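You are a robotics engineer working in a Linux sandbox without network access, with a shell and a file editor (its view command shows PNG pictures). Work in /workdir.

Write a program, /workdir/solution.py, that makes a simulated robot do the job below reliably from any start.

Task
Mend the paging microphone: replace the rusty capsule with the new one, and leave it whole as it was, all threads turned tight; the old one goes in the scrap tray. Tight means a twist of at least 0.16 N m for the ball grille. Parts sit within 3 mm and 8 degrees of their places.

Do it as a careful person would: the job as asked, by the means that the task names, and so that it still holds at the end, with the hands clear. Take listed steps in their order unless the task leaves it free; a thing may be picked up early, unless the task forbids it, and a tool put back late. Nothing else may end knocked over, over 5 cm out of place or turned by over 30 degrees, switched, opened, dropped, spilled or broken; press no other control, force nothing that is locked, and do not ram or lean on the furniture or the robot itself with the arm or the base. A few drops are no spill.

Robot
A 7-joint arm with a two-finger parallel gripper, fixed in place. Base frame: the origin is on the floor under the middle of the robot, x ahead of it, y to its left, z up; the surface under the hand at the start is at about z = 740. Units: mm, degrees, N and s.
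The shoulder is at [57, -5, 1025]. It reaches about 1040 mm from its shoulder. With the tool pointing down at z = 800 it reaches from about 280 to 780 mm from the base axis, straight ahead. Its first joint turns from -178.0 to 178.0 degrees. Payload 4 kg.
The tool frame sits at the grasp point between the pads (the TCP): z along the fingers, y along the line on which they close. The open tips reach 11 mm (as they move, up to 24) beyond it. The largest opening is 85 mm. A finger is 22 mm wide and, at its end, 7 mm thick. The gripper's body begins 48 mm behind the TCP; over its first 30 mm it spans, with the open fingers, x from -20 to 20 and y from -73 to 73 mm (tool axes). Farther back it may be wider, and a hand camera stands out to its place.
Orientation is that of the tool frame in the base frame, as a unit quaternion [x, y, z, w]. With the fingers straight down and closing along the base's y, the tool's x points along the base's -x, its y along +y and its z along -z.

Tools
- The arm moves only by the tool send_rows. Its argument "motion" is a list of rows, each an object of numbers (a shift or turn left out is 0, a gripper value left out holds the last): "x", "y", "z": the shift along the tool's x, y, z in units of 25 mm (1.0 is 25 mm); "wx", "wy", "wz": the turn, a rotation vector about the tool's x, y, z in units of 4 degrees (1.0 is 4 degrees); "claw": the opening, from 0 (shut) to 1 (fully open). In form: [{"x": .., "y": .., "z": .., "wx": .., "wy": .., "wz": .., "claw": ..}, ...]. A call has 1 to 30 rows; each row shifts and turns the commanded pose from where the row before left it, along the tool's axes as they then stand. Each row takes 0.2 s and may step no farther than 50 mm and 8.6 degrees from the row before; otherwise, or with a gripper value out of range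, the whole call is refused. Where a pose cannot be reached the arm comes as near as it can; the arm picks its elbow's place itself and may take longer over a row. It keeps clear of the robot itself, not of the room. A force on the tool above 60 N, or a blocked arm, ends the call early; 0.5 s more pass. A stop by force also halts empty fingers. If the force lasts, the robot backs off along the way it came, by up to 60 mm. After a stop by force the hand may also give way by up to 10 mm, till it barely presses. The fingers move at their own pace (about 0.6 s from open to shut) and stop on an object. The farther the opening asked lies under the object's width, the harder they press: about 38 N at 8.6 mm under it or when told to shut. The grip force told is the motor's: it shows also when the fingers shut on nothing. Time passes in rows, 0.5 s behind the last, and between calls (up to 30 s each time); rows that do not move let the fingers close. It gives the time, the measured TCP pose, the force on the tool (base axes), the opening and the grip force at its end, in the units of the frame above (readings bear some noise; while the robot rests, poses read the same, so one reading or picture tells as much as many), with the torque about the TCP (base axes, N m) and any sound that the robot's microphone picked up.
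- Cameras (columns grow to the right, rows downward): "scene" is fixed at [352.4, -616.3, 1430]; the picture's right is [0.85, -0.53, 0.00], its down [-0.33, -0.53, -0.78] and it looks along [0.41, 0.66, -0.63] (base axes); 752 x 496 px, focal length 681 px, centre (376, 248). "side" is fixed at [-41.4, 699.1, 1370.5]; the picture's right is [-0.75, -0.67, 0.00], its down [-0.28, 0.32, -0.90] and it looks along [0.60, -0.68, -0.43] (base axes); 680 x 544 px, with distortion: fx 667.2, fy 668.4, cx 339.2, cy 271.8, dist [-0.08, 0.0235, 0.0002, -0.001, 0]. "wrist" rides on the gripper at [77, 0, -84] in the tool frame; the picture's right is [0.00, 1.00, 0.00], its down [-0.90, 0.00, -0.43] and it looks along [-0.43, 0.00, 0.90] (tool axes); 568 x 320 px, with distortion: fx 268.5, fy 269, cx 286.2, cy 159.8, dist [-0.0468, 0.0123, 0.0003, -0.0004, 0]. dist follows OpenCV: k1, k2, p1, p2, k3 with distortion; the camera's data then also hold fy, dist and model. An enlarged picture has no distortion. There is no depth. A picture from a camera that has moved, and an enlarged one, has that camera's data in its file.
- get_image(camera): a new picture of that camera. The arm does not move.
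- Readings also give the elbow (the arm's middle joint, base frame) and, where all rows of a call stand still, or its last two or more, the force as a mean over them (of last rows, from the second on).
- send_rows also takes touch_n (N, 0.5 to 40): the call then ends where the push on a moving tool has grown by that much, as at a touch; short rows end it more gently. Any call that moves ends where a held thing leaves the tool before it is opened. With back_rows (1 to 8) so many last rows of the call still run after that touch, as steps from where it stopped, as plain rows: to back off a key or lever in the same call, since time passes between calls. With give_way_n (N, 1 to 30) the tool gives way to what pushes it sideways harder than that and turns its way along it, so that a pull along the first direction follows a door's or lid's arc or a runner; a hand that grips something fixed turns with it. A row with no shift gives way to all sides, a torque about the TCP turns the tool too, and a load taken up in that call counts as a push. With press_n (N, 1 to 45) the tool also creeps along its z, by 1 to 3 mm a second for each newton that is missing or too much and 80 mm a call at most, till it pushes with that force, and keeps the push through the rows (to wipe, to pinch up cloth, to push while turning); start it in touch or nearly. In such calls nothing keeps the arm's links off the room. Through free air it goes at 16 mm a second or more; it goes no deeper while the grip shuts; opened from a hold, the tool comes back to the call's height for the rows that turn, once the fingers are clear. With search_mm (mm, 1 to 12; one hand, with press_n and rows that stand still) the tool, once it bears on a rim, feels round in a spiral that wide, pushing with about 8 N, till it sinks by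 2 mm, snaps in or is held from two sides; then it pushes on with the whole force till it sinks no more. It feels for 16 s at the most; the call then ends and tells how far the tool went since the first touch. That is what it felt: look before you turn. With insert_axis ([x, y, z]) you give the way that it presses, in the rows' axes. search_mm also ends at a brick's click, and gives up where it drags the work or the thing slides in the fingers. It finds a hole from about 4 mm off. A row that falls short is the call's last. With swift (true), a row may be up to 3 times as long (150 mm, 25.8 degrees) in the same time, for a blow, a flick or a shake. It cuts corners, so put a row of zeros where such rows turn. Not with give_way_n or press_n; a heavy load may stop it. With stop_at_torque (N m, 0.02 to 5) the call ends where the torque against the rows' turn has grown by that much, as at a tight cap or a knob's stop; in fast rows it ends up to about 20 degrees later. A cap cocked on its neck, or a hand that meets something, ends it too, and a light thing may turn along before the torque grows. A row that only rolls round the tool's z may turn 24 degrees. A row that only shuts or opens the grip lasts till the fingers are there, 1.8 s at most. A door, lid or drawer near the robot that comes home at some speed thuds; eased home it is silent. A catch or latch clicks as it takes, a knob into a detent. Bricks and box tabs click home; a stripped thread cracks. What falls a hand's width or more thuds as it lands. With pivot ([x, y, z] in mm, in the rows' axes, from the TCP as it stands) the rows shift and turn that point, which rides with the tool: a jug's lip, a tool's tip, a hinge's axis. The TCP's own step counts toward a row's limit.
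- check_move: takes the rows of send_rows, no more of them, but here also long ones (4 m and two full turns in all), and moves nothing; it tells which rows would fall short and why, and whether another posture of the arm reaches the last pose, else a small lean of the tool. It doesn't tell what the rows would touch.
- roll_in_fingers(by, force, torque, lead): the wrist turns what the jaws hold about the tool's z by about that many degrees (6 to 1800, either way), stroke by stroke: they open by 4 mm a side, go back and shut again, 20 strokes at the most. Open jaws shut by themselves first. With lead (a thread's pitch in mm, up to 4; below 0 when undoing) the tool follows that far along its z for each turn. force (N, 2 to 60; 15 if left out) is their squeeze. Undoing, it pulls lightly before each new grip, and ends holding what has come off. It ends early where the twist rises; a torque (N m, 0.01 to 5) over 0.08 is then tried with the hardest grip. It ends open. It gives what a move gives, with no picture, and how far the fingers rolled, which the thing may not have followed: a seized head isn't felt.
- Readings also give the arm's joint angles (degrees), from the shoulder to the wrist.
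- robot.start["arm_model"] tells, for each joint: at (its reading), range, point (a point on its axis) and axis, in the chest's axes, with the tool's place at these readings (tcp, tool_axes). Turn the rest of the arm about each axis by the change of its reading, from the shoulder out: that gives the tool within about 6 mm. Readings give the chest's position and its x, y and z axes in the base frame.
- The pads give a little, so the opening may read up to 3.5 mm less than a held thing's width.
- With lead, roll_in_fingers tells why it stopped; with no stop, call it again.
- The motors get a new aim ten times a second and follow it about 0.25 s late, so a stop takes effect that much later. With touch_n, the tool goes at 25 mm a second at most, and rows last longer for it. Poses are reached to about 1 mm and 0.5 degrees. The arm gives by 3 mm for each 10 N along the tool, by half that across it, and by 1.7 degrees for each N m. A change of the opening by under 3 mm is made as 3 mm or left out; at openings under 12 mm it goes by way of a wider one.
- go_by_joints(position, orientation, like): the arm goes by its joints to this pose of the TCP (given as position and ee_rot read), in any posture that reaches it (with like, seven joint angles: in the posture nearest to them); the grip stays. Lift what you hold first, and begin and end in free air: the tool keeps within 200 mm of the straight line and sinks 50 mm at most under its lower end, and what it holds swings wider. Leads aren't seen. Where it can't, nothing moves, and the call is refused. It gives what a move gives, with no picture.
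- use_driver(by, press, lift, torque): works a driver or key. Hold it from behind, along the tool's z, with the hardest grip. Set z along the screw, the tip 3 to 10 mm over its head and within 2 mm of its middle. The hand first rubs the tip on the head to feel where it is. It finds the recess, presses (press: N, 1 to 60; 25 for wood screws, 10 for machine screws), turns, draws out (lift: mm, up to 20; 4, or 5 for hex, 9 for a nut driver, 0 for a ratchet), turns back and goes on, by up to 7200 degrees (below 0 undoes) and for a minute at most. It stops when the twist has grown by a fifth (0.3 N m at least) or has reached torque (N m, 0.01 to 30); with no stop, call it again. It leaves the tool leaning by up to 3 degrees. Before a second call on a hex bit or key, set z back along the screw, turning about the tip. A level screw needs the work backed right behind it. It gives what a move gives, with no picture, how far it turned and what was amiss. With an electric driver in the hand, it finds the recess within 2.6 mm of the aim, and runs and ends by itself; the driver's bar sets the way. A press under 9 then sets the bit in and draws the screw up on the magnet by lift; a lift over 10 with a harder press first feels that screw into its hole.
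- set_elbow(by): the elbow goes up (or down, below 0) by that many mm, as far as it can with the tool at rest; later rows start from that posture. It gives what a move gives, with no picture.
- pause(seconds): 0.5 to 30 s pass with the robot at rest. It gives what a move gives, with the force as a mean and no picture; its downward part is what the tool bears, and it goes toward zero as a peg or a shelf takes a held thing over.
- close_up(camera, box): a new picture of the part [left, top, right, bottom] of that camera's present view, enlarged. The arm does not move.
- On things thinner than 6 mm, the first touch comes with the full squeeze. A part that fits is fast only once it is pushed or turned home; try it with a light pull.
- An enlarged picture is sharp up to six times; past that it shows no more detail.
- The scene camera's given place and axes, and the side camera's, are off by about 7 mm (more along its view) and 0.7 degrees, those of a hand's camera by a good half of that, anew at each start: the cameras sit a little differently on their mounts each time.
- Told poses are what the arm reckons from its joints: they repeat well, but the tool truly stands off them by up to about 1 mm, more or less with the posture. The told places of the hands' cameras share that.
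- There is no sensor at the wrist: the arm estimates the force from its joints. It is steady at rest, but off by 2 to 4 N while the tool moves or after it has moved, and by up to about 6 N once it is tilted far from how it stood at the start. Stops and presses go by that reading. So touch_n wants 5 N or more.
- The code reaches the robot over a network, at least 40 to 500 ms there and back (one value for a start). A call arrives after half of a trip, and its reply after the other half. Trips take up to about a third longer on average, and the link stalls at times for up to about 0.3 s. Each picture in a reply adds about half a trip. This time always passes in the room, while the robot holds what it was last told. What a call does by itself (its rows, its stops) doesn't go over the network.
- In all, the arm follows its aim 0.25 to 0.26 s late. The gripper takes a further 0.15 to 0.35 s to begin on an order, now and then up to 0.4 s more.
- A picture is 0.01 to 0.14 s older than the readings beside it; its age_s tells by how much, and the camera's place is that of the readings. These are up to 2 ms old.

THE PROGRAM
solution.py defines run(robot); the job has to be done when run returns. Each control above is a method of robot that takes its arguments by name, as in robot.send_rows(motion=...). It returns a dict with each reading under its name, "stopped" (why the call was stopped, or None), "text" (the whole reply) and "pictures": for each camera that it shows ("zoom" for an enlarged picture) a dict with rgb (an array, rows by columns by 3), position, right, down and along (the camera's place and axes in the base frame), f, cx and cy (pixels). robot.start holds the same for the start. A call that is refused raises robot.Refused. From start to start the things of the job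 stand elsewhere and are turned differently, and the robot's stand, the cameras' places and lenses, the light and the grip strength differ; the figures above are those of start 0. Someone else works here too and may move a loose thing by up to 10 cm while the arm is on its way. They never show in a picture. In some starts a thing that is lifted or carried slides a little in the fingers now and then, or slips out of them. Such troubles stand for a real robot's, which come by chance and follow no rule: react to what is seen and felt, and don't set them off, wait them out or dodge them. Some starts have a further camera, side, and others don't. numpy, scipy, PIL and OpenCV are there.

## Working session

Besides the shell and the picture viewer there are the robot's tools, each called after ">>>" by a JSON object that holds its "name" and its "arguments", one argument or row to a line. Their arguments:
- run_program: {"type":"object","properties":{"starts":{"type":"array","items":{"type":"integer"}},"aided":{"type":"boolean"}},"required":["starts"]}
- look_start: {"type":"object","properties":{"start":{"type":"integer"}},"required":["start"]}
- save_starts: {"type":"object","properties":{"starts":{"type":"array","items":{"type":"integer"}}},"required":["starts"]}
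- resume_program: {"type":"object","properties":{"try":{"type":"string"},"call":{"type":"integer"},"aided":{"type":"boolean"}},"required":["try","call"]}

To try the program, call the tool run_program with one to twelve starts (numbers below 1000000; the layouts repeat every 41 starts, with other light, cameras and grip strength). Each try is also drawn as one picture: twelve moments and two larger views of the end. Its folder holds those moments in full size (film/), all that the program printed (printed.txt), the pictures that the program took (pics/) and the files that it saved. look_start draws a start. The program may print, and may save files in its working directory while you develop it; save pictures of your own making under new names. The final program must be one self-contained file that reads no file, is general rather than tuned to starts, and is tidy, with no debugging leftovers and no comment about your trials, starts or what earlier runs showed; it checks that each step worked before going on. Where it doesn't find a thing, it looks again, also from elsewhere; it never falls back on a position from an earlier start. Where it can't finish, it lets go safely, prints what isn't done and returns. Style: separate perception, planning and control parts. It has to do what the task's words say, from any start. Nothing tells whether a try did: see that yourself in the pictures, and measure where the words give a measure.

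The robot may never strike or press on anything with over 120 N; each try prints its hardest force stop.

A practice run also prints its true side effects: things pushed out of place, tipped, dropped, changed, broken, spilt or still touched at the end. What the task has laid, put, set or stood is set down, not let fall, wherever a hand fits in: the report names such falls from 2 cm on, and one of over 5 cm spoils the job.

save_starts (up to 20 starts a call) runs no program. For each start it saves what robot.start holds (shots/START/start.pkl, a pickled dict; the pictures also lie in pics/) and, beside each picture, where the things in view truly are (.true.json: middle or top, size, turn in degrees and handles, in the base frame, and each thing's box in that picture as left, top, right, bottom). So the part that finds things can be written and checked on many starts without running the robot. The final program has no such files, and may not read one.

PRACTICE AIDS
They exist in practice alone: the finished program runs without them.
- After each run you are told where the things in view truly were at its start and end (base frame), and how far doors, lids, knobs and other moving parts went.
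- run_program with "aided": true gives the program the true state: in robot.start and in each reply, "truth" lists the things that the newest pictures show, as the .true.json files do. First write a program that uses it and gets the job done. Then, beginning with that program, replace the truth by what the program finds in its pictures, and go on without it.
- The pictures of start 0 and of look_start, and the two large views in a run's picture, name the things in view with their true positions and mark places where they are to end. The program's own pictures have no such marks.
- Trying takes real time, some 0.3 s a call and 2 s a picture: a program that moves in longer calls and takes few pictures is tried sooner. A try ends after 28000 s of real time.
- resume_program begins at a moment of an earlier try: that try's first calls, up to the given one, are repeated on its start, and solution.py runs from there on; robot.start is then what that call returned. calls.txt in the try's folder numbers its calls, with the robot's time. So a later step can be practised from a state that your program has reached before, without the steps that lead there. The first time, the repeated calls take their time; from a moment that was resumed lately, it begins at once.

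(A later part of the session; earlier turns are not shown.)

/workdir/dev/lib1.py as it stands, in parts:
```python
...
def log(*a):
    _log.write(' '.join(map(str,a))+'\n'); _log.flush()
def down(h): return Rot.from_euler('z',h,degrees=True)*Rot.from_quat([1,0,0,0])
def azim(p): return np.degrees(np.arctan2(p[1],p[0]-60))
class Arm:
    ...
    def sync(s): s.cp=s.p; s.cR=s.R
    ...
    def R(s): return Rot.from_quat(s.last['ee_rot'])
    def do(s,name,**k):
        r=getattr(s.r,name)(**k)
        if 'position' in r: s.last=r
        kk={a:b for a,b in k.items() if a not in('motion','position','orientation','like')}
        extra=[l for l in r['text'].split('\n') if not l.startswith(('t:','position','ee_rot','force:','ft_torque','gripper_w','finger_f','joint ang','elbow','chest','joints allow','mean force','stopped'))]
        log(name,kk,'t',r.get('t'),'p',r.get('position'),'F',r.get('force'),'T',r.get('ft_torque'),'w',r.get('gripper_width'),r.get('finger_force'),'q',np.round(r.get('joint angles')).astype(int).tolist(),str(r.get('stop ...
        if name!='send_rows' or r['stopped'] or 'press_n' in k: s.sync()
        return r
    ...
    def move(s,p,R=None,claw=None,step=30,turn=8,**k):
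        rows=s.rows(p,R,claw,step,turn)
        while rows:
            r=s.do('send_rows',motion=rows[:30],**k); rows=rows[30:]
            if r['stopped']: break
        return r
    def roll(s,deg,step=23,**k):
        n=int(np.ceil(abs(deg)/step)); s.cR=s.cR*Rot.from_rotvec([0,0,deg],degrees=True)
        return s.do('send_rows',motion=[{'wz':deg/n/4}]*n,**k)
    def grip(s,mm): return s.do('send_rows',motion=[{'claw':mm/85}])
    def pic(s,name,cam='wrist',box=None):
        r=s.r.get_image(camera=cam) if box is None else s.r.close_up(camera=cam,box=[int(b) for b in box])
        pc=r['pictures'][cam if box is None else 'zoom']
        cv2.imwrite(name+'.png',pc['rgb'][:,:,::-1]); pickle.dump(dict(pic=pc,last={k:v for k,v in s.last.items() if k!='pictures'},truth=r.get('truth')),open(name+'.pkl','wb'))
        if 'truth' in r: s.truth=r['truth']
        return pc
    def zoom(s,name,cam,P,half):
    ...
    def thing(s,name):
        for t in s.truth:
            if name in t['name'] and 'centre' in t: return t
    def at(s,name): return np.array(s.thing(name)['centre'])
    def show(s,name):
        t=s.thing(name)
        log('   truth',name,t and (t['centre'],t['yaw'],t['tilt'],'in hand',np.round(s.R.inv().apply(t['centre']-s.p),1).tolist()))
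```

View /workdir/dev/m.png

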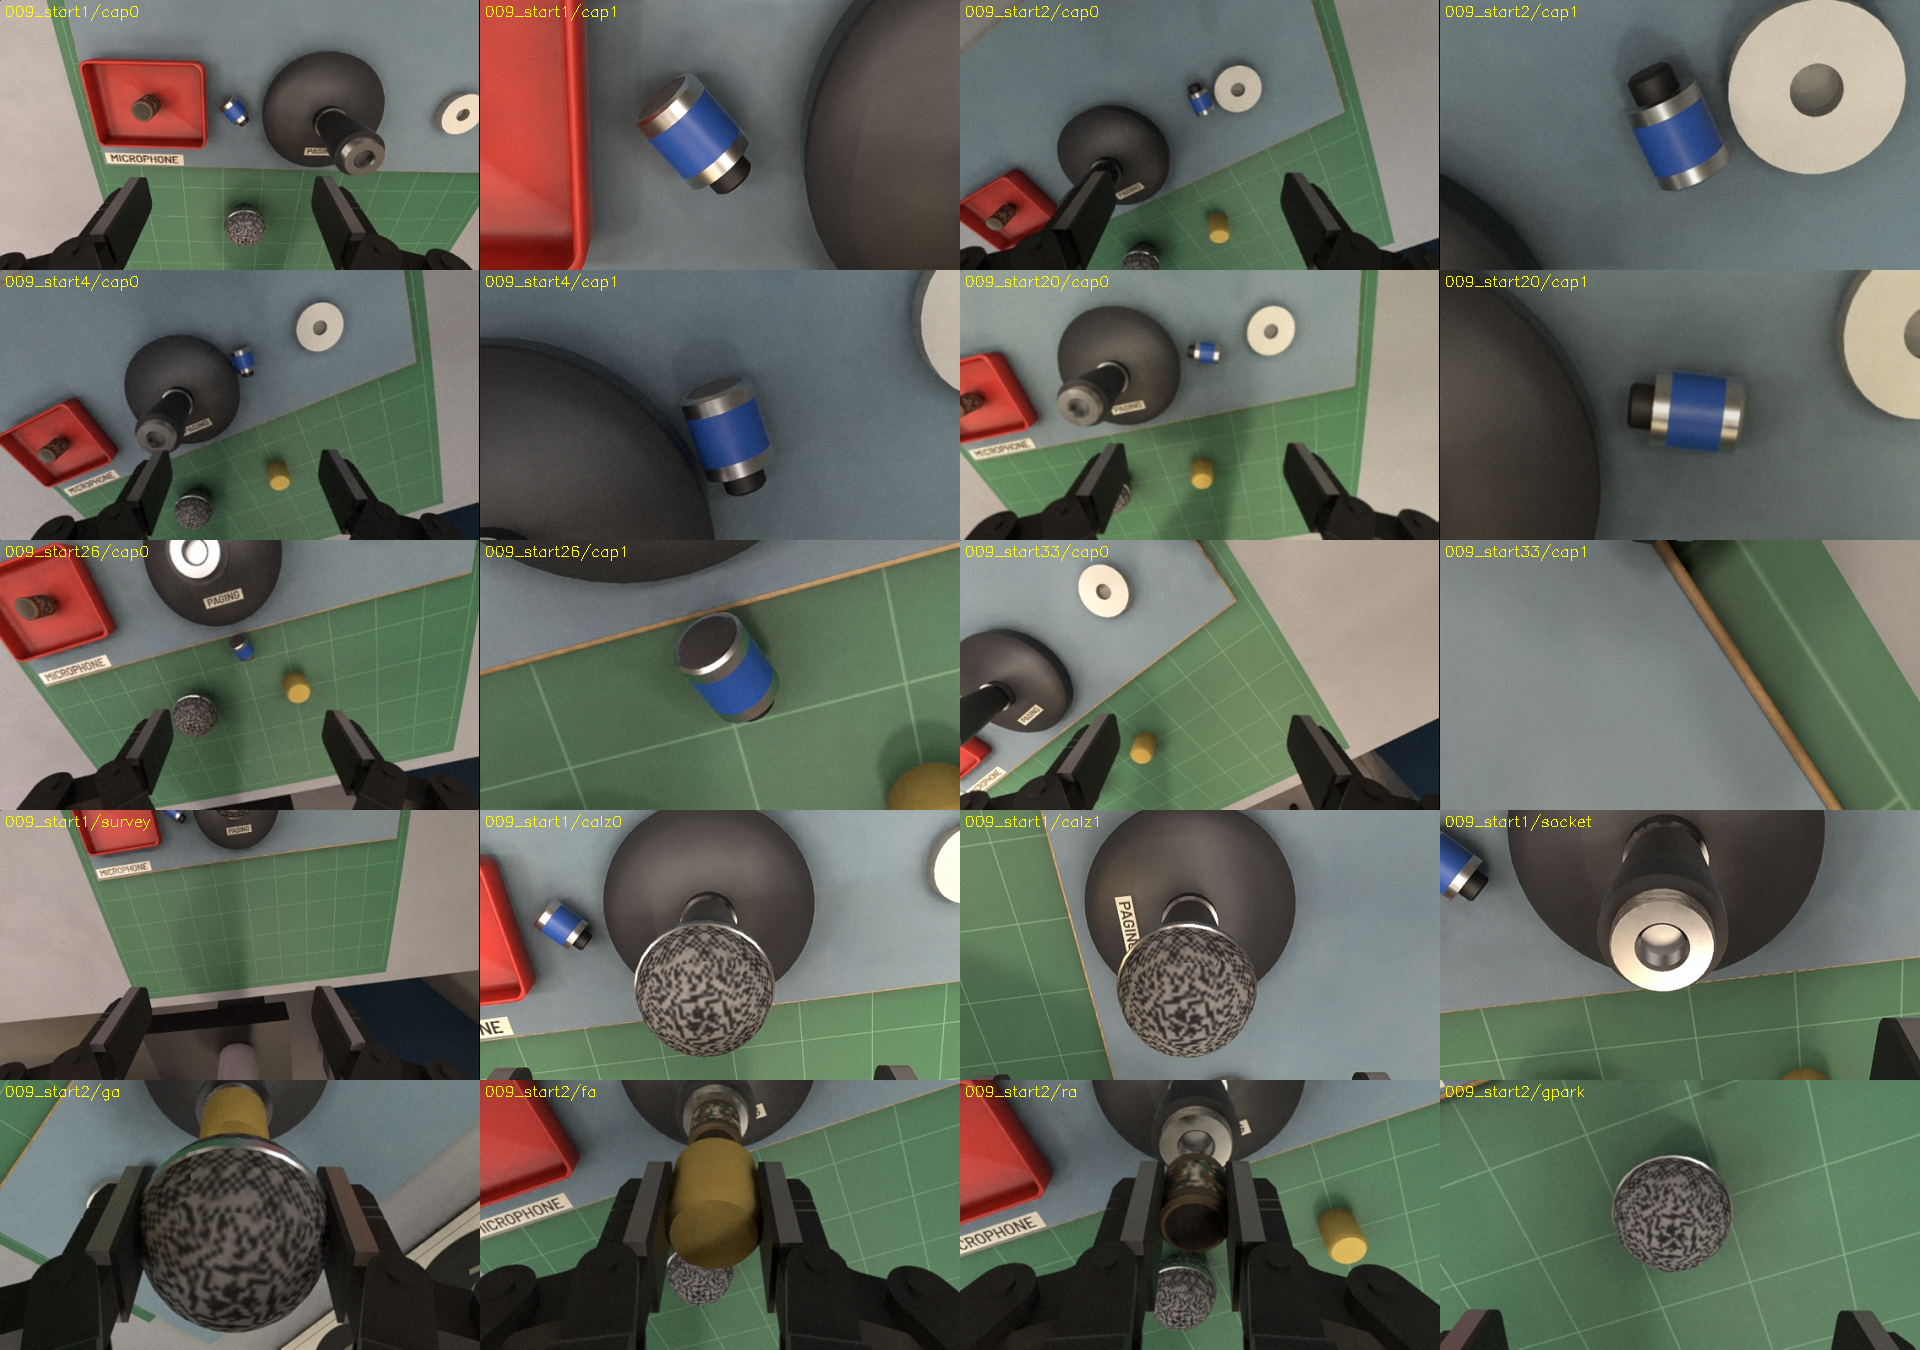

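```bash
cd /workdir; grep -B1 "heard" runs/009_start33/log.txt runs/009_start20/log.txt | cut -c1-200 | sed 's/runs.009_start//'; cat > dev/ov.py <<'E'
import pickle,cv2,numpy as np,itertools
from scipy.spatial.transform import Rotation as Rot
def proj(c,P):
    d=P-c['position']; z=d@c['along']
    return np.stack([c['cx']+c['f']*(d@c['right'])/z,c['cy']+c['f']*(d@c['down'])/z],-1)
boxes=[(-20,20,-73,73,-78,-48),(-11,11,42.5,49.5,-26,11),(-11,11,-49.5,-42.5,-26,11),(58,108,-22,22,-118,-70),(-62,-38,-22,22,-140,-95),(-46,46,-46,46,-200,-110),(40,90,-46,46,-170,-135)]
out=[]
for s in (1,2,4,20,26,33):
  for n in ('hand_s','hand_d'):
    d=pickle.load(open(f'runs/009_start{s}/{n}.pkl','rb')); c=d['pic']; im=(255*(c['rgb'][:,:,::-1]/255.)**0.6).astype(np.uint8).copy()
    p=np.array(d['last']['position']); R=Rot.from_quat(d['last']['ee_rot'])
    for b in boxes:
        V=np.array(list(itertools.product(b[:2],b[2:4],b[4:]))); U=proj(c,R.apply(V)+p)
        for i in range(8):
            for j in range(i):
                if bin(i^j).count('1')==1: cv2.line(im,tuple(U[i].astype(int)),tuple(U[j].astype(int)),(0,255,255),1)
    W=im.shape[1]; out.append(cv2.resize(im[:496,W//2-248:W//2+248],(480,480)))
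cv2.imwrite('dev/m.png',np.vstack([np.hstack(out[i:i+4]) for i in (0,4)]))
E
python3 dev/ov.py
```

```text
33/log.txt-send_rows {} t 86.1 p [684.8, -219.7, 872.1] F [-1.8, 2.7, 3.4] T [0.37, -0.06, 0.27] w 50.0 34.2 q [-35, 67, -58, 44, 51, 87, 130] 
33/log.txt:send_rows {'touch_n': 6} t 87.8 p [684.9, -222.0, 877.6] F [-1.2, 0.7, 2.6] T [0.27, -0.16, 0.22] w 50.0 33.4 q [-35, 67, -58, 43, 51, 88, 130]  heard: pop
33/log.txt-   truth grille ([685.0, -223.0, 872.0], 26.0, 0, 'in hand', [-0.8, -0.6, 5.6])
33/log.txt:send_rows {} t 89.3 p [684.3, -221.9, 923.8] F [-0.3, -0.5, 0.3] T [0.38, -0.11, 0.21] w 50.0 33.4 q [-33, 64, -58, 37, 50, 93, 133]  heard: snap
--
33/log.txt-send_rows {} t 124.7 p [684.6, -220.3, 874.4] F [-0.6, -1.2, 2.4] T [0.05, -0.08, 0.21] w 20.0 33.7 q [-28, 60, -28, 44, 25, 80, -11] 
33/log.txt:send_rows {} t 125.8 p [685.2, -219.7, 895.3] F [-1.2, -0.9, 2.2] T [0.17, -0.28, 0.18] w 20.0 33.5 q [-28, 60, -28, 41, 24, 83, -10]  heard: pop
--
20/log.txt-send_rows {} t 98.2 p [734.5, -70.3, 874.3] F [0.5, -0.6, 1.0] T [0.25, 0.24, -0.01] w 27.0 14.0 q [-13, 63, -25, 37, 22, 83, -8] 
20/log.txt:send_rows {} t 99.2 p [734.5, -71.2, 913.6] F [1.3, 0.2, 0.5] T [0.06, 0.12, 0.0] w 27.0 14.0 q [-12, 62, -24, 31, 21, 89, -7]  heard: pop
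--
20/log.txt-send_rows {} t 112.8 p [734.4, -70.0, 874.1] F [0.0, -1.9, 1.0] T [-0.05, 0.27, 0.19] w 20.1 33.2 q [-12, 62, -24, 38, 22, 82, -8] 
20/log.txt:send_rows {} t 113.6 p [734.0, -68.4, 894.5] F [0.1, 0.5, -1.0] T [-0.13, -0.01, 0.04] w 20.1 32.7 q [-12, 62, -24, 35, 21, 85, -8]  heard: pop
```

View /workdir/dev/m.png

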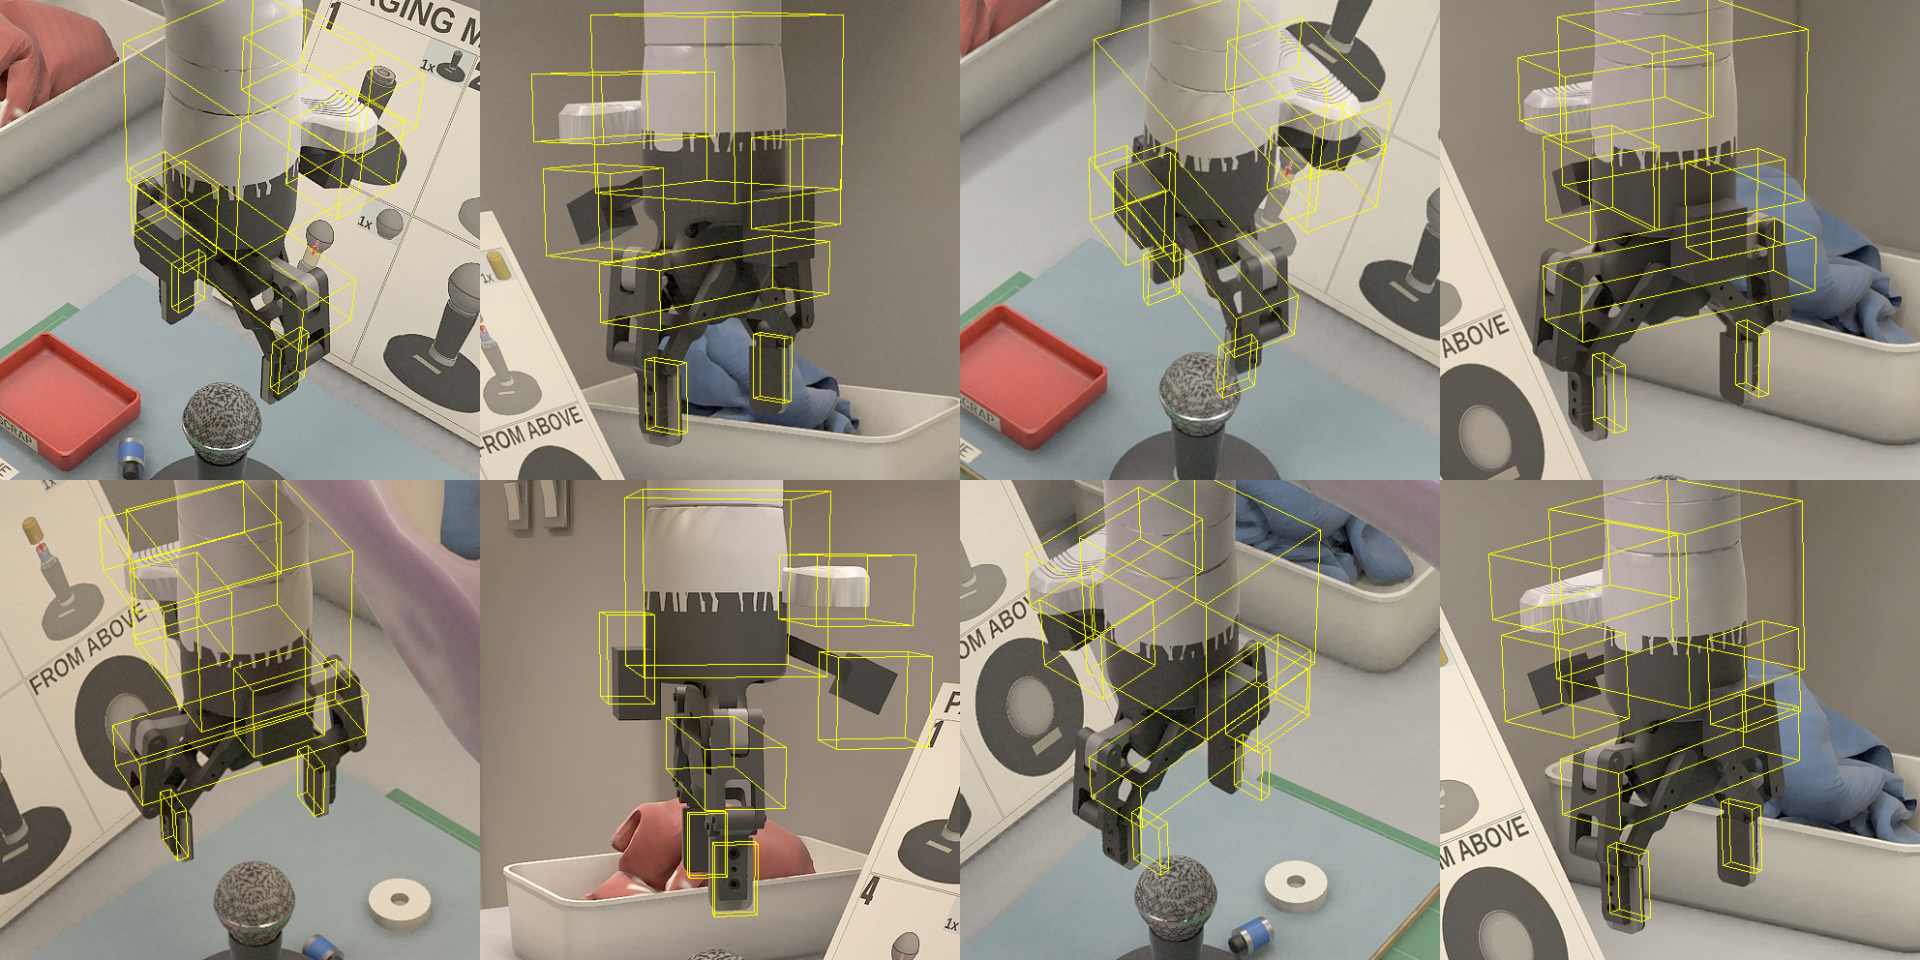

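```bash
cd /workdir
cat > dev/e7.py <<'E'
def run(robot):
    a=Arm(robot); m=np.array([685,-120,0.]); az=azim(m)
    def steps(n,dz,tag):
        for i in range(n):
            a.cp=a.cp+[0,0,dz]; r=robot.send_rows(motion=[{'z':-dz/25},{},{},{}]); a.last=r
            log(tag,'cmd',round(a.cp[2],1),r['position'],r['mean force'] if 'mean force' in r else r['force'],r['gripper_width'],[l for l in r['text'].split('\n') if 'heard' in l or 'stopped' in l])
    a.do('go_by_joints',position=[640,-160,960],orientation=list(down(az).as_quat()),like=[az,30,0,70,0,80,0])
    a.move([690,-270,900],claw=45); a.move([690,-270,789]); a.grip(0); a.move([690,-270,895]); a.move(m+[0,0,895]); a.move(m+[0,0,884])
    a.pic('w1'); a.show('new')
    steps(11,-1.5,'push'); a.pic('w1'); a.show('new')
    steps(12,1.5,'pull'); a.pic('w1'); a.show('new')
    a.do('send_rows',motion=[{}]*5,press_n=20,search_mm=4); a.pic('w1'); a.show('new')
    a.move(a.p,claw=45); a.move(m+[0,0,925]); a.zoom('seated','wrist',m+[0,0,855],30); a.show('new')
    a.move([550,-170,925],claw=50); a.move([550,-170,830]); a.pic('w2'); f=a.at('foam'); a.move(np.r_[f[:2],830]); a.move(np.r_[f[:2],769]); a.grip(22)
    a.move(np.r_[f[:2],915]); a.move(m+[0,0,915]); a.move(m+[0,0,905]); a.zoom('f1','wrist',m+[0,0,885],35); a.show('foam')
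    a.move(m+[0,0,880],step=4,touch_n=6)
    steps(8,-1.5,'fpush'); a.pic('w1'); a.show('foam')
    steps(10,1.5,'fpull'); a.pic('w1'); a.show('foam')
    a.do('send_rows',motion=[{}]*5,press_n=8); a.pic('w1'); a.show('foam')
    a.move(a.p,claw=50); a.move(m+[0,0,925]); a.zoom('fseated','wrist',m+[0,0,855],30); a.show('foam')
    a.move([551,-61,925],claw=85); a.move([551,-61,860]); a.pic('w3'); f=a.at('grille'); a.move(np.r_[f[:2],860]); a.pic('w3'); f=a.at('grille'); a.move(np.r_[f[:2],860]); a.move(np.r_[f[:2],769]); a.grip(0)
    a.move(np.r_[f[:2],925]); a.move(m+[0,0,925],down(az+150)); a.move(m+[0,0,910]); a.pic('w1'); a.show('grille')
    a.move(m+[0,0,860],step=3,touch_n=6); a.pic('w1'); a.show('grille')
    for k in range(7):
        r=a.do('send_rows',motion=[{'wz':15/4}]*20,press_n=5,stop_at_torque=0.3); a.pic('w1'); a.show('grille'); a.show('paging')
        if r['stopped']: break
        a.grip(66); a.roll(-300); a.grip(0)
    a.zoom('tight','side',m+[0,0,860],50)
    for i in range(3):
        a.do('send_rows',motion=[{'wz':1/4},{},{},{}]); a.pic('w1'); a.show('grille'); a.show('paging')
    a.grip(85)
E
cat dev/lib1.py dev/e7.py > solution.py
```

```text
(no output)
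```

>>> {"name": "resume_program", "arguments": {
  "try": "007_start5",
  "call": 70,
  "aided": true
}}

```text
start 5: the program ran to its end; ended at 412 s after 115 calls; force stops 0; side effects: none; picture: runs/010_start5/film.png
truly, at the start (base frame, mm): new capsule middle [690.0, -270.0, 769.0], turned -90.0 degrees; ball grille middle [685.0, -120.0, 863.0], turned -90.0 degrees; scrap tray top [690.0, 50.0, 753.0], turned -90.0 degrees; scrap tray middle [690.0, 50.0, 760.0], turned -90.0 degrees; paging microphone middle [685.0, -120.0, 797.0], turned -90.0 degrees
truly, at the end (base frame, mm): foam liner middle [569.0, -108.0, 754.0], turned -69.0 degrees; ball grille middle [685.0, -121.0, 863.0], turned -140.0 degrees; rusty capsule middle [691.0, 50.0, 768.0], turned -90.0 degrees; scrap tray top [690.0, 50.0, 753.0], turned -90.0 degrees; paging microphone middle [685.0, -121.0, 797.0], turned -90.0 degrees; microphone board middle [730.0, -120.0, 744.0], turned -90.0 degrees; capsule holder middle [690.0, -271.0, 754.0], turned -90.0 degrees; scrap tray middle [690.0, 50.0, 760.0], turned -90.0 degrees; microphone leaflet middle [987.0, -114.0, 873.0], turned -85.0 degrees
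```

```bash
cd /workdir; sed -e 's/send_rows {} //' -e 's/ q \[[^]]*\]//' -e 's/the force on the tool changed.*/touch/' runs/010*/log.txt | tr -d ",'" | cut -c1-210
```

```text
go_by_joints {} t 212.2 p [639.9 -160.1 959.8] F [0.2 0.9 -1.4] T [-0.16 -0.09 0.04] w 84.8 0.0 
t 213.9 p [690.4 -269.6 900.4] F [-0.9 1.9 -1.0] T [-0.18 -0.3 0.0] w 44.8 0.1 
t 215.3 p [690.3 -270.2 790.0] F [0.5 1.4 0.1] T [-0.05 -0.12 0.02] w 44.8 0.0 
t 217.3 p [689.6 -270.6 789.7] F [0.4 0.5 -0.6] T [0.07 -0.09 0.04] w 19.6 32.5 
t 218.8 p [689.7 -269.6 896.1] F [0.4 0.5 -2.4] T [-0.01 -0.04 0.07] w 19.6 32.3 
t 220.7 p [685.1 -119.9 895.5] F [0.4 -0.2 -1.2] T [0.12 -0.11 0.12] w 19.6 32.3 
t 221.6 p [685.6 -119.8 884.0] F [0.3 0.3 0.3] T [0.0 -0.02 0.11] w 19.6 32.9 
   truth new ([685.0 -120.0 863.0] -90.0 0 in hand [-0.5 0.3 21.0])
push cmd 882.5 [685.6 -119.8 882.5] [0.72 0.97 0.28] 19.6 []
push cmd 881.0 [685.7 -119.9 881.5] [0.46 0.89 0.31] 19.6 []
push cmd 879.5 [685.7 -119.8 880.2] [-0.4 0.63 1.75] 19.6 []
push cmd 878.0 [685.5 -119.6 880.0] [-1.2 0.72 4.0] 19.6 []
push cmd 876.5 [685.2 -119.7 876.7] [0.72 1.11 0.59] 19.6 []
push cmd 875.0 [685.2 -119.7 876.6] [-0.14 1.19 3.31] 19.6 []
push cmd 873.5 [685.3 -119.7 876.6] [-0.61 1.24 4.71] 19.6 []
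push cmd 872.0 [685.3 -119.7 876.6] [-1.51 1.41 7.17] 19.6 []
push cmd 870.5 [685.4 -119.6 876.6] [-2.0 1.53 8.69] 19.6 []
push cmd 869.0 [685.5 -119.6 876.5] [-2.44 1.62 10.0] 19.6 []
push cmd 867.5 [685.6 -119.5 876.5] [-3.46 1.79 12.65] 19.6 []
   truth new ([686.0 -120.0 856.0] -90.0 0 in hand [0.5 0.4 20.5])
pull cmd 869.0 [685.7 -119.6 876.5] [-2.93 1.68 11.36] 19.6 []
pull cmd 870.5 [685.7 -119.6 876.5] [-2.01 1.49 8.79] 19.6 []
pull cmd 872.0 [685.9 -119.6 876.8] [-1.51 1.41 7.42] 19.6 []
pull cmd 873.5 [685.8 -119.6 876.8] [-0.48 1.4 4.8] 19.6 []
pull cmd 875.0 [685.9 -119.6 876.8] [-0.08 1.19 3.52] 19.6 []
pull cmd 876.5 [685.8 -119.7 876.9] [0.73 0.94 1.15] 19.6 []
pull cmd 878.0 [685.8 -119.6 878.0] [1.1 1.07 0.1] 19.6 []
pull cmd 879.5 [685.6 -119.6 880.0] [0.76 0.71 -0.56] 19.6 []
pull cmd 881.0 [685.6 -119.7 881.2] [1.07 0.99 -0.36] 19.6 []
pull cmd 882.5 [685.3 -119.8 882.4] [1.63 0.69 -0.72] 19.6 []
pull cmd 884.0 [685.4 -119.7 884.4] [1.01 0.33 -1.91] 19.6 []
pull cmd 885.5 [685.3 -119.8 885.1] [0.8 0.54 -1.85] 19.6 []
   truth new ([685.0 -120.0 864.0] -90.0 0 in hand [-0.3 0.3 21.1])
send_rows {press_n: 20 search_mm: 4} t 265.6 p [684.1 -119.5 877.0] F [-0.5 1.2 1.3] T [-0.18 -0.13 0.03] w 19.6 32.7 stopped in row 5: it sank and bears again or is held from two sides; the commanded pose i th
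   truth new ([685.0 -120.0 856.0] -89.0 2 in hand [0.0 0.6 21.0])
t 267.2 p [684.1 -120.0 875.6] F [0.4 1.2 -1.0] T [-0.19 -0.08 0.06] w 45.6 0.0 
t 268.3 p [685.1 -120.5 924.2] F [0.0 0.9 -2.1] T [-0.08 -0.12 0.0] w 45.6 0.1 
   truth new ([685.0 -120.0 856.0] -88.0 0 in hand [-3.4 0.4 68.1])
t 270.3 p [549.5 -169.7 923.2] F [0.0 1.7 -0.2] T [-0.05 0.12 -0.04] w 50.4 0.1 
t 271.8 p [550.0 -169.9 828.4] F [-0.3 0.2 -0.4] T [-0.08 -0.07 0.03] w 50.4 0.0 
t 273.2 p [535.0 -116.0 829.0] F [1.1 1.0 -0.4] T [-0.04 0.15 -0.05] w 50.4 0.1 
t 274.5 p [536.0 -115.7 767.5] F [0.1 0.5 -0.1] T [0.0 -0.03 -0.09] w 50.4 0.1 
t 276.7 p [535.9 -115.4 767.7] F [-0.3 0.9 0.1] T [-0.02 -0.09 -0.09] w 24.4 8.6 stopped in row 1: the held thing left the tool; the commanded pose is now the measured one
t 278.6 p [534.6 -116.0 914.8] F [1.2 0.9 -1.1] T [0.02 0.11 -0.12] w 23.2 3.1 
t 280.5 p [685.4 -119.7 914.5] F [-1.4 0.6 -0.8] T [-0.03 -0.29 -0.06] w 23.2 3.5 
t 281.4 p [685.4 -120.2 905.5] F [0.4 0.9 -0.7] T [-0.1 0.0 -0.1] w 23.2 3.6 
   truth foam ([681.0 -120.0 892.0] -86.0 1 in hand [-5.0 0.8 13.3])
send_rows {touch_n: 6} t 283.2 p [685.0 -119.7 887.8] F [0.4 1.9 2.8] T [-0.26 0.15 0.02] w 23.2 3.7 stopped in row 6: the held thing left the tool; the commanded pose is now the measured one
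fpush cmd 886.3 [684.9 -119.7 887.8] [0.54 1.85 2.72] 23.2 []
fpush cmd 884.8 [684.7 -119.7 885.2] [0.68 1.81 2.73] 23.2 []
fpush cmd 883.3 [685.2 -119.7 883.8] [-0.13 1.75 2.6] 22.8 []
fpush cmd 881.8 [685.1 -119.8 883.4] [-0.57 1.5 3.6] 23.2 []
fpush cmd 880.3 [685.2 -119.6 882.5] [-0.97 1.82 4.41] 23.6 []
fpush cmd 878.8 [685.5 -119.5 880.3] [0.08 1.77 3.71] 23.2 []
fpush cmd 877.3 [685.6 -119.9 878.8] [0.06 1.38 3.62] 25.6 []
fpush cmd 875.8 [686.0 -119.9 878.6] [-0.26 1.46 5.22] 25.6 []
   truth foam ([677.0 -119.0 881.0] -87.0 25 in hand [-8.9 0.8 -2.8])
fpull cmd 877.3 [686.1 -119.7 878.4] [-0.14 1.44 4.03] 25.6 []
fpull cmd 878.8 [685.6 -119.7 878.7] [0.38 1.42 1.38] 25.6 []
fpull cmd 880.3 [685.3 -119.7 880.3] [0.25 1.59 -0.04] 25.6 []
fpull cmd 881.8 [685.5 -119.7 881.4] [0.56 1.84 -0.62] 25.6 []
fpull cmd 883.3 [685.2 -119.8 883.5] [0.6 2.0 -1.37] 25.6 []
fpull cmd 884.8 [685.3 -119.6 884.5] [0.28 1.58 -1.39] 25.6 []
fpull cmd 886.3 [685.1 -119.5 886.2] [0.16 1.22 -1.29] 25.6 []
fpull cmd 887.8 [685.0 -119.6 888.1] [0.31 1.18 -1.47] 25.6 []
fpull cmd 889.3 [684.9 -119.8 888.7] [0.19 1.27 -1.67] 25.6 []
fpull cmd 890.8 [684.8 -120.0 890.5] [-0.12 1.3 -1.75] 25.6 []
   truth foam ([676.0 -118.0 893.0] -87.0 24 in hand [-8.9 -0.4 -2.9])
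send_rows {press_n: 8} t 312.6 p [686.7 -119.7 878.2] F [0.0 0.7 5.3] T [-0.04 -0.09 0.23] w 25.6 11.4 
   truth foam ([678.0 -118.0 881.0] -87.0 25 in hand [-8.7 -0.1 -3.3])
t 314.6 p [686.6 -119.9 878.3] F [-0.2 0.4 -1.0] T [-0.09 -0.11 0.21] w 50.4 0.1  heard: thud
t 315.7 p [683.9 -120.3 920.3] F [-0.7 1.7 -1.2] T [-0.05 -0.23 -0.05] w 50.4 0.1 
   truth foam ([569.0 -108.0 754.0] -69.0 0 in hand [-123.2 11.8 160.3])
t 317.8 p [549.7 -60.9 921.5] F [-0.9 0.3 0.5] T [0.07 -0.17 0.15] w 85.2 0.0 
t 319.2 p [550.2 -61.0 856.8] F [-1.0 0.8 -0.2] T [-0.07 -0.2 0.07] w 85.2 0.1 
t 320.4 p [551.2 -54.4 856.8] F [0.3 2.0 -1.1] T [-0.18 -0.08 0.09] w 85.2 0.1 
t 321.6 p [551.2 -54.4 856.9] F [0.2 1.8 -1.2] T [-0.15 -0.1 0.09] w 85.2 0.1 
t 323.1 p [550.2 -54.4 765.2] F [-1.0 1.0 -0.3] T [-0.13 -0.2 0.08] w 85.2 0.1 
t 325.0 p [550.0 -54.2 765.3] F [-0.9 1.0 -0.3] T [-0.14 -0.19 0.08] w 50.0 31.2 
t 326.9 p [551.6 -55.0 921.7] F [0.3 -0.1 -1.3] T [0.1 -0.05 0.15] w 50.0 31.0 
t 331.4 p [685.1 -121.0 921.6] F [0.5 0.6 0.2] T [0.0 0.0 0.0] w 50.0 31.8 
t 332.4 p [684.0 -120.8 906.1] F [0.5 0.7 -0.5] T [0.14 0.08 0.03] w 50.0 31.1 
   truth grille ([683.0 -120.0 905.0] -118.0 3 in hand [1.3 -0.0 1.1])
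send_rows {touch_n: 6} t 336.5 p [684.1 -120.4 871.2] F [-0.4 1.0 -0.1] T [-0.1 -0.05 0.11] w 50.0 31.5 stopped in row 15: touch
   truth grille ([683.0 -120.0 870.0] -118.0 2 in hand [1.1 -0.4 1.2])
send_rows {press_n: 5 stop_at_torque: 0.3} t 345.3 p [686.3 -119.1 866.1] F [3.6 2.1 5.5] T [-0.13 -0.07 -0.03] w 50.0 30.8 
   truth grille ([685.0 -120.0 866.0] -56.0 0 in hand [1.5 -0.4 0.1])
   truth paging ([685.0 -120.0 797.0] -90.0 0 in hand [1.3 -0.6 69.1])
t 347.3 p [686.3 -119.1 866.0] F [0.2 0.5 0.6] T [-0.18 -0.03 -0.04] w 66.0 0.0 
t 352.8 p [683.6 -120.8 862.5] F [-0.4 0.3 -0.1] T [0.03 -0.21 -0.06] w 66.0 0.1 
t 354.7 p [684.4 -119.1 862.3] F [2.2 1.7 -0.4] T [0.09 -0.22 -0.05] w 49.6 32.9 
send_rows {press_n: 5 stop_at_torque: 0.3} t 370.4 p [684.2 -120.2 860.8] F [-1.2 3.5 5.8] T [-0.21 -0.02 0.02] w 49.6 32.5 
   truth grille ([685.0 -120.0 865.0] 4.0 0 in hand [-0.8 -0.1 -4.2])
   truth paging ([685.0 -120.0 797.0] -90.0 0 in hand [-1.1 -0.2 63.8])
t 372.4 p [684.2 -120.2 860.7] F [-0.1 1.8 -0.1] T [-0.19 -0.08 0.03] w 65.6 0.1 
t 378.0 p [684.0 -120.8 857.7] F [0.2 -0.3 -0.4] T [-0.07 -0.15 0.04] w 65.6 0.0 
t 380.0 p [684.6 -119.7 857.5] F [0.5 2.5 0.2] T [0.02 -0.46 0.17] w 49.6 32.8 
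send_rows {press_n: 5 stop_at_torque: 0.3} t 388.5 p [684.3 -120.1 856.1] F [0.7 2.6 5.8] T [0.01 0.1 0.1] w 49.6 32.2 
   truth grille ([685.0 -120.0 864.0] 64.0 0 in hand [-0.7 -0.1 -7.9])
   truth paging ([685.0 -120.0 797.0] -90.0 0 in hand [-0.8 -0.3 59.1])
t 390.5 p [684.2 -120.1 856.1] F [0.0 0.4 0.4] T [0.04 -0.05 0.09] w 66.8 0.0 
t 396.0 p [684.1 -121.2 851.7] F [-0.1 1.8 -0.2] T [-0.1 -0.04 0.04] w 66.8 0.0 
t 397.8 p [684.7 -120.0 852.0] F [1.3 2.5 0.3] T [0.08 -0.11 0.05] w 49.6 32.8 
send_rows {press_n: 5 stop_at_torque: 0.3} t 404.0 p [684.7 -120.2 846.1] F [2.5 2.3 0.3] T [-0.22 0.03 -0.22] w 52.8 26.8 stopped in row 15: the torque grew by the amount asked; the commanded pose is now the m
   truth grille ([685.0 -121.0 863.0] -138.0 0 in hand [0.9 0.2 -16.9])
   truth paging ([685.0 -121.0 797.0] -90.0 0 in hand [0.8 -0.1 49.1])
t 406.5 p [684.7 -120.2 846.1] F [1.4 1.3 0.5] T [-0.19 0.04 0.21] w 52.8 26.9 
   truth grille ([685.0 -121.0 863.0] -138.0 0 in hand [0.8 0.1 -16.9])
   truth paging ([685.0 -121.0 797.0] -90.0 0 in hand [0.9 -0.1 49.1])
t 408.3 p [684.7 -120.2 846.1] F [2.0 0.9 0.4] T [-0.17 0.15 0.32] w 52.8 27.1 
   truth grille ([685.0 -121.0 863.0] -139.0 0 in hand [0.8 0.1 -16.9])
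   truth paging ([685.0 -121.0 797.0] -90.0 0 in hand [0.9 -0.1 49.1])
t 410.1 p [684.7 -120.2 846.1] F [1.9 0.7 0.5] T [-0.09 0.18 0.28] w 52.8 27.0 
   truth grille ([685.0 -121.0 863.0] -140.0 0 in hand [0.8 0.1 -16.9])
   truth paging ([685.0 -121.0 797.0] -90.0 0 in hand [0.9 -0.1 49.1])
t 411.9 p [684.7 -120.2 846.1] F [1.6 1.3 0.3] T [-0.11 0.15 -0.02] w 85.2 0.1 
```

```bash
cd /workdir; grep search_mm runs/010*/log.txt | cut -c150-500; cat > dev/e8.py <<'E'
def run(robot):
    a=Arm(robot); g=a.at('grille'); az=azim(g); m=np.r_[g[:2],0]; key=tuple(g[:2].astype(int))
    heard=lambda r:[l for l in r['text'].split('\n') if 'heard' in l or 'stopped' in l]
    def turns(n,d,tag):
        for i in range(n):
            r=robot.send_rows(motion=[{'wz':d/4},{},{},{}]); a.last=r; a.cR=a.cR*Rot.from_rotvec([0,0,d],degrees=True); a.zoom('w','wrist',m+[0,0,800],70)
            log(tag,round((a.R*down(0).inv()).as_rotvec(degrees=True)[2],1),'Tz',r['ft_torque'][2],'grille',a.thing('grille')['yaw'],'mic',a.thing('paging') and a.thing('paging')['yaw'],r['gripper_width'],heard(r))
    def steps(n,dz,tag):
        for i in range(n):
            a.cp=a.cp+[0,0,dz]; r=robot.send_rows(motion=[{'z':-dz/25},{},{},{}]); a.last=r
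            log(tag,round(a.cp[2],1),r['position'][2],(r['mean force'] if 'mean force' in r else r['force'])[2],r['gripper_width'],heard(r))
    a.do('go_by_joints',position=list(m+[-80,0,1000]),orientation=list(down(az).as_quat()),like=[az,30,0,70,0,80,0])
    a.move(m+[0,0,935]); a.move(m+[0,0,868])
    if key==(585,-70):
        a.grip(0); turns(30,3,'tighten')
    elif key==(635,-220):
        a.grip(0); turns(14,-3,'loosen'); a.roll(-60); turns(3,3,'free'); a.grip(66)
        r=a.do('roll_in_fingers',by=720,force=30,lead=1.0,torque=0.22); log(r['text'][-300:]); a.pic('w'); a.show('grille'); a.show('paging'); a.sync()
        a.grip(0); turns(8,2,'more'); turns(14,-3,'loosen')
    else:
        a.roll(150)
        for k in range(4):
            a.grip(0); a.roll(-300)
            if k<3: a.grip(66); a.move(m+[0,0,868+0.8*(k+1)]); a.roll(300)
        a.move(m+[0,0,925],step=8,give_way_n=2); a.move(m+[-150,70,925],down(az)); a.move(m+[-150,70,785]);  a.move(m+[-150,70,760],step=5,touch_n=5); a.grip(85); a.sync()
        a.move(m+[-150,70,925]); a.move(m+[0,0,925],claw=50); a.move(m+[0,0,875]); a.grip(24 if key==(685,-120) else 25.5)
        steps(7,1,'fpull'); a.zoom('f1','side',m+[0,0,860],40); a.show('foam'); a.show('rusty')
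        a.move(m+[0,0,915],step=5); a.pic('w'); a.show('foam'); a.show('rusty'); a.move(m+[0,0,884],step=4); steps(11,-1.5,'fpush'); a.pic('w'); a.show('foam')
        a.move(a.p); a.grip(50); a.sync(); a.move(m+[0,0,910]); a.grip(0); a.move(m+[0,0,890],step=3,touch_n=5); steps(7,-2.5,'ftop'); a.move(m+[0,0,910],claw=50); a.pic('w'); a.show('foam')
        a.move(m+[0,0,875]); a.grip(25.5); steps(7,1,'fpull'); a.move(m+[0,0,915],step=5); a.pic('w'); a.show('foam'); a.show('rusty')
        a.move(m+[-150,-50,915]); a.move(m+[-150,-50,771]); a.grip(50); a.move(m+[-150,-50,915]); a.move(m+[0,0,915]); a.move(m+[0,0,876]); a.grip(0)
        steps(7,1,'cpull'); a.move(m+[0,0,876],step=1); steps(10,-2.5,'cpush'); a.move(a.p); steps(7,1,'cpull')
E
cat dev/lib1.py dev/e8.py > solution.py
```

```text
3, 68, 3] stopped in row 5: it sank and bears again, or is held from two sides; the commanded pose i the tool went since the first touch: [-1.6, 0.0, 0.2]
```

>>> {"name": "run_program", "arguments": {
  "starts": [1,2,5,7],
  "aided": true
}}

```text
start 1: the program ran to its end; ended at 80 s after 65 calls; force stops 0; side effects: paging grille is still touched; picture: runs/011_start1/film.png
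truly, at the start (base frame, mm): new capsule middle [586.0, 16.0, 759.0], turned -128.0 degrees; ball grille middle [585.0, -70.0, 863.0], turned -90.0 degrees; scrap tray top [590.0, 100.0, 753.0], turned -90.0 degrees; scrap tray middle [590.0, 100.0, 760.0], turned -90.0 degrees
truly, at the end (base frame, mm): new capsule middle [585.0, 17.0, 759.0], turned 132.0 degrees; ball grille middle [585.0, -72.0, 863.0], turned -136.0 degrees; scrap tray top [590.0, 100.0, 753.0], turned -90.0 degrees; paging microphone middle [585.0, -72.0, 797.0], turned -136.0 degrees; microphone board middle [630.0, -70.0, 744.0], turned -90.0 degrees; capsule holder middle [590.0, -220.0, 754.0], turned -90.0 degrees; scrap tray middle [590.0, 100.0, 760.0], turned -90.0 degrees; microphone leaflet middle [876.0, -107.0, 873.0], turned -89.0 degrees

start 2: the program ran to its end; ended at 92 s after 88 calls; force stops 0; side effects: paging grille is still touched; picture: runs/011_start2/film.png
truly, at the start (base frame, mm): new capsule middle [649.0, -335.0, 759.0], turned 12.0 degrees; ball grille middle [635.0, -220.0, 863.0], turned -90.0 degrees; scrap tray top [640.0, -50.0, 753.0], turned -90.0 degrees; scrap tray middle [640.0, -50.0, 760.0], turned -90.0 degrees
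truly, at the end (base frame, mm): new capsule middle [649.0, -334.0, 759.0], turned 85.0 degrees; ball grille middle [635.0, -220.0, 864.0], turned -54.0 degrees; scrap tray top [640.0, -50.0, 753.0], turned -90.0 degrees; paging microphone middle [635.0, -220.0, 797.0], turned -90.0 degrees; microphone board middle [680.0, -220.0, 744.0], turned -90.0 degrees; capsule holder middle [640.0, -370.0, 754.0], turned -90.0 degrees; scrap tray middle [640.0, -50.0, 760.0], turned -90.0 degrees; microphone leaflet middle [956.0, -229.0, 873.0], turned -90.0 degrees

start 5: the program ran to its end; ended at 203 s after 112 calls; force stops 0; side effects: paging dead is still touched; picture: runs/011_start5/film.png
truly, at the start (base frame, mm): new capsule middle [690.0, -270.0, 769.0], turned -90.0 degrees; ball grille middle [685.0, -120.0, 863.0], turned -90.0 degrees; scrap tray top [690.0, 50.0, 753.0], turned -90.0 degrees; scrap tray middle [690.0, 50.0, 760.0], turned -90.0 degrees; paging microphone middle [685.0, -120.0, 797.0], turned -90.0 degrees
truly, at the end (base frame, mm): foam liner middle [535.0, -169.0, 754.0], turned -87.0 degrees; new capsule middle [691.0, -270.0, 769.0], turned -90.0 degrees; ball grille middle [536.0, -52.0, 764.0], turned -117.0 degrees; rusty capsule middle [686.0, -120.0, 862.0], turned -90.0 degrees; scrap tray top [690.0, 50.0, 753.0], turned -90.0 degrees; paging microphone middle [686.0, -120.0, 797.0], turned -90.0 degrees; microphone board middle [731.0, -120.0, 744.0], turned -90.0 degrees; capsule holder middle [691.0, -270.0, 754.0], turned -90.0 degrees; scrap tray middle [690.0, 50.0, 760.0], turned -90.0 degrees; microphone leaflet middle [987.0, -114.0, 873.0], turned -85.0 degrees

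start 7: the program ran to its end; ended at 188 s after 112 calls; force stops 0; side effects: paging dead is still touched; picture: runs/011_start7/film.png
truly, at the start (base frame, mm): new capsule middle [613.0, -342.0, 759.0], turned 94.0 degrees; ball grille middle [585.0, -120.0, 863.0], turned -90.0 degrees; scrap tray top [590.0, 50.0, 753.0], turned -90.0 degrees; paging microphone middle [585.0, -120.0, 797.0], turned -90.0 degrees; capsule holder middle [590.0, -270.0, 754.0], turned -90.0 degrees; microphone board middle [630.0, -120.0, 744.0], turned -90.0 degrees; scrap tray middle [590.0, 50.0, 760.0], turned -90.0 degrees
truly, at the end (base frame, mm): foam liner middle [435.0, -170.0, 754.0], turned -89.0 degrees; new capsule middle [612.0, -342.0, 759.0], turned 180.0 degrees; ball grille middle [434.0, -46.0, 764.0], turned -118.0 degrees; rusty capsule middle [584.0, -118.0, 862.0], turned -90.0 degrees; scrap tray top [590.0, 50.0, 753.0], turned -90.0 degrees; paging microphone middle [586.0, -120.0, 797.0], turned -90.0 degrees; microphone board middle [630.0, -120.0, 744.0], turned -90.0 degrees; capsule holder middle [590.0, -270.0, 754.0], turned -90.0 degrees; scrap tray middle [590.0, 50.0, 760.0], turned -90.0 degrees; microphone leaflet middle [896.0, -131.0, 873.0], turned -95.0 degrees
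```

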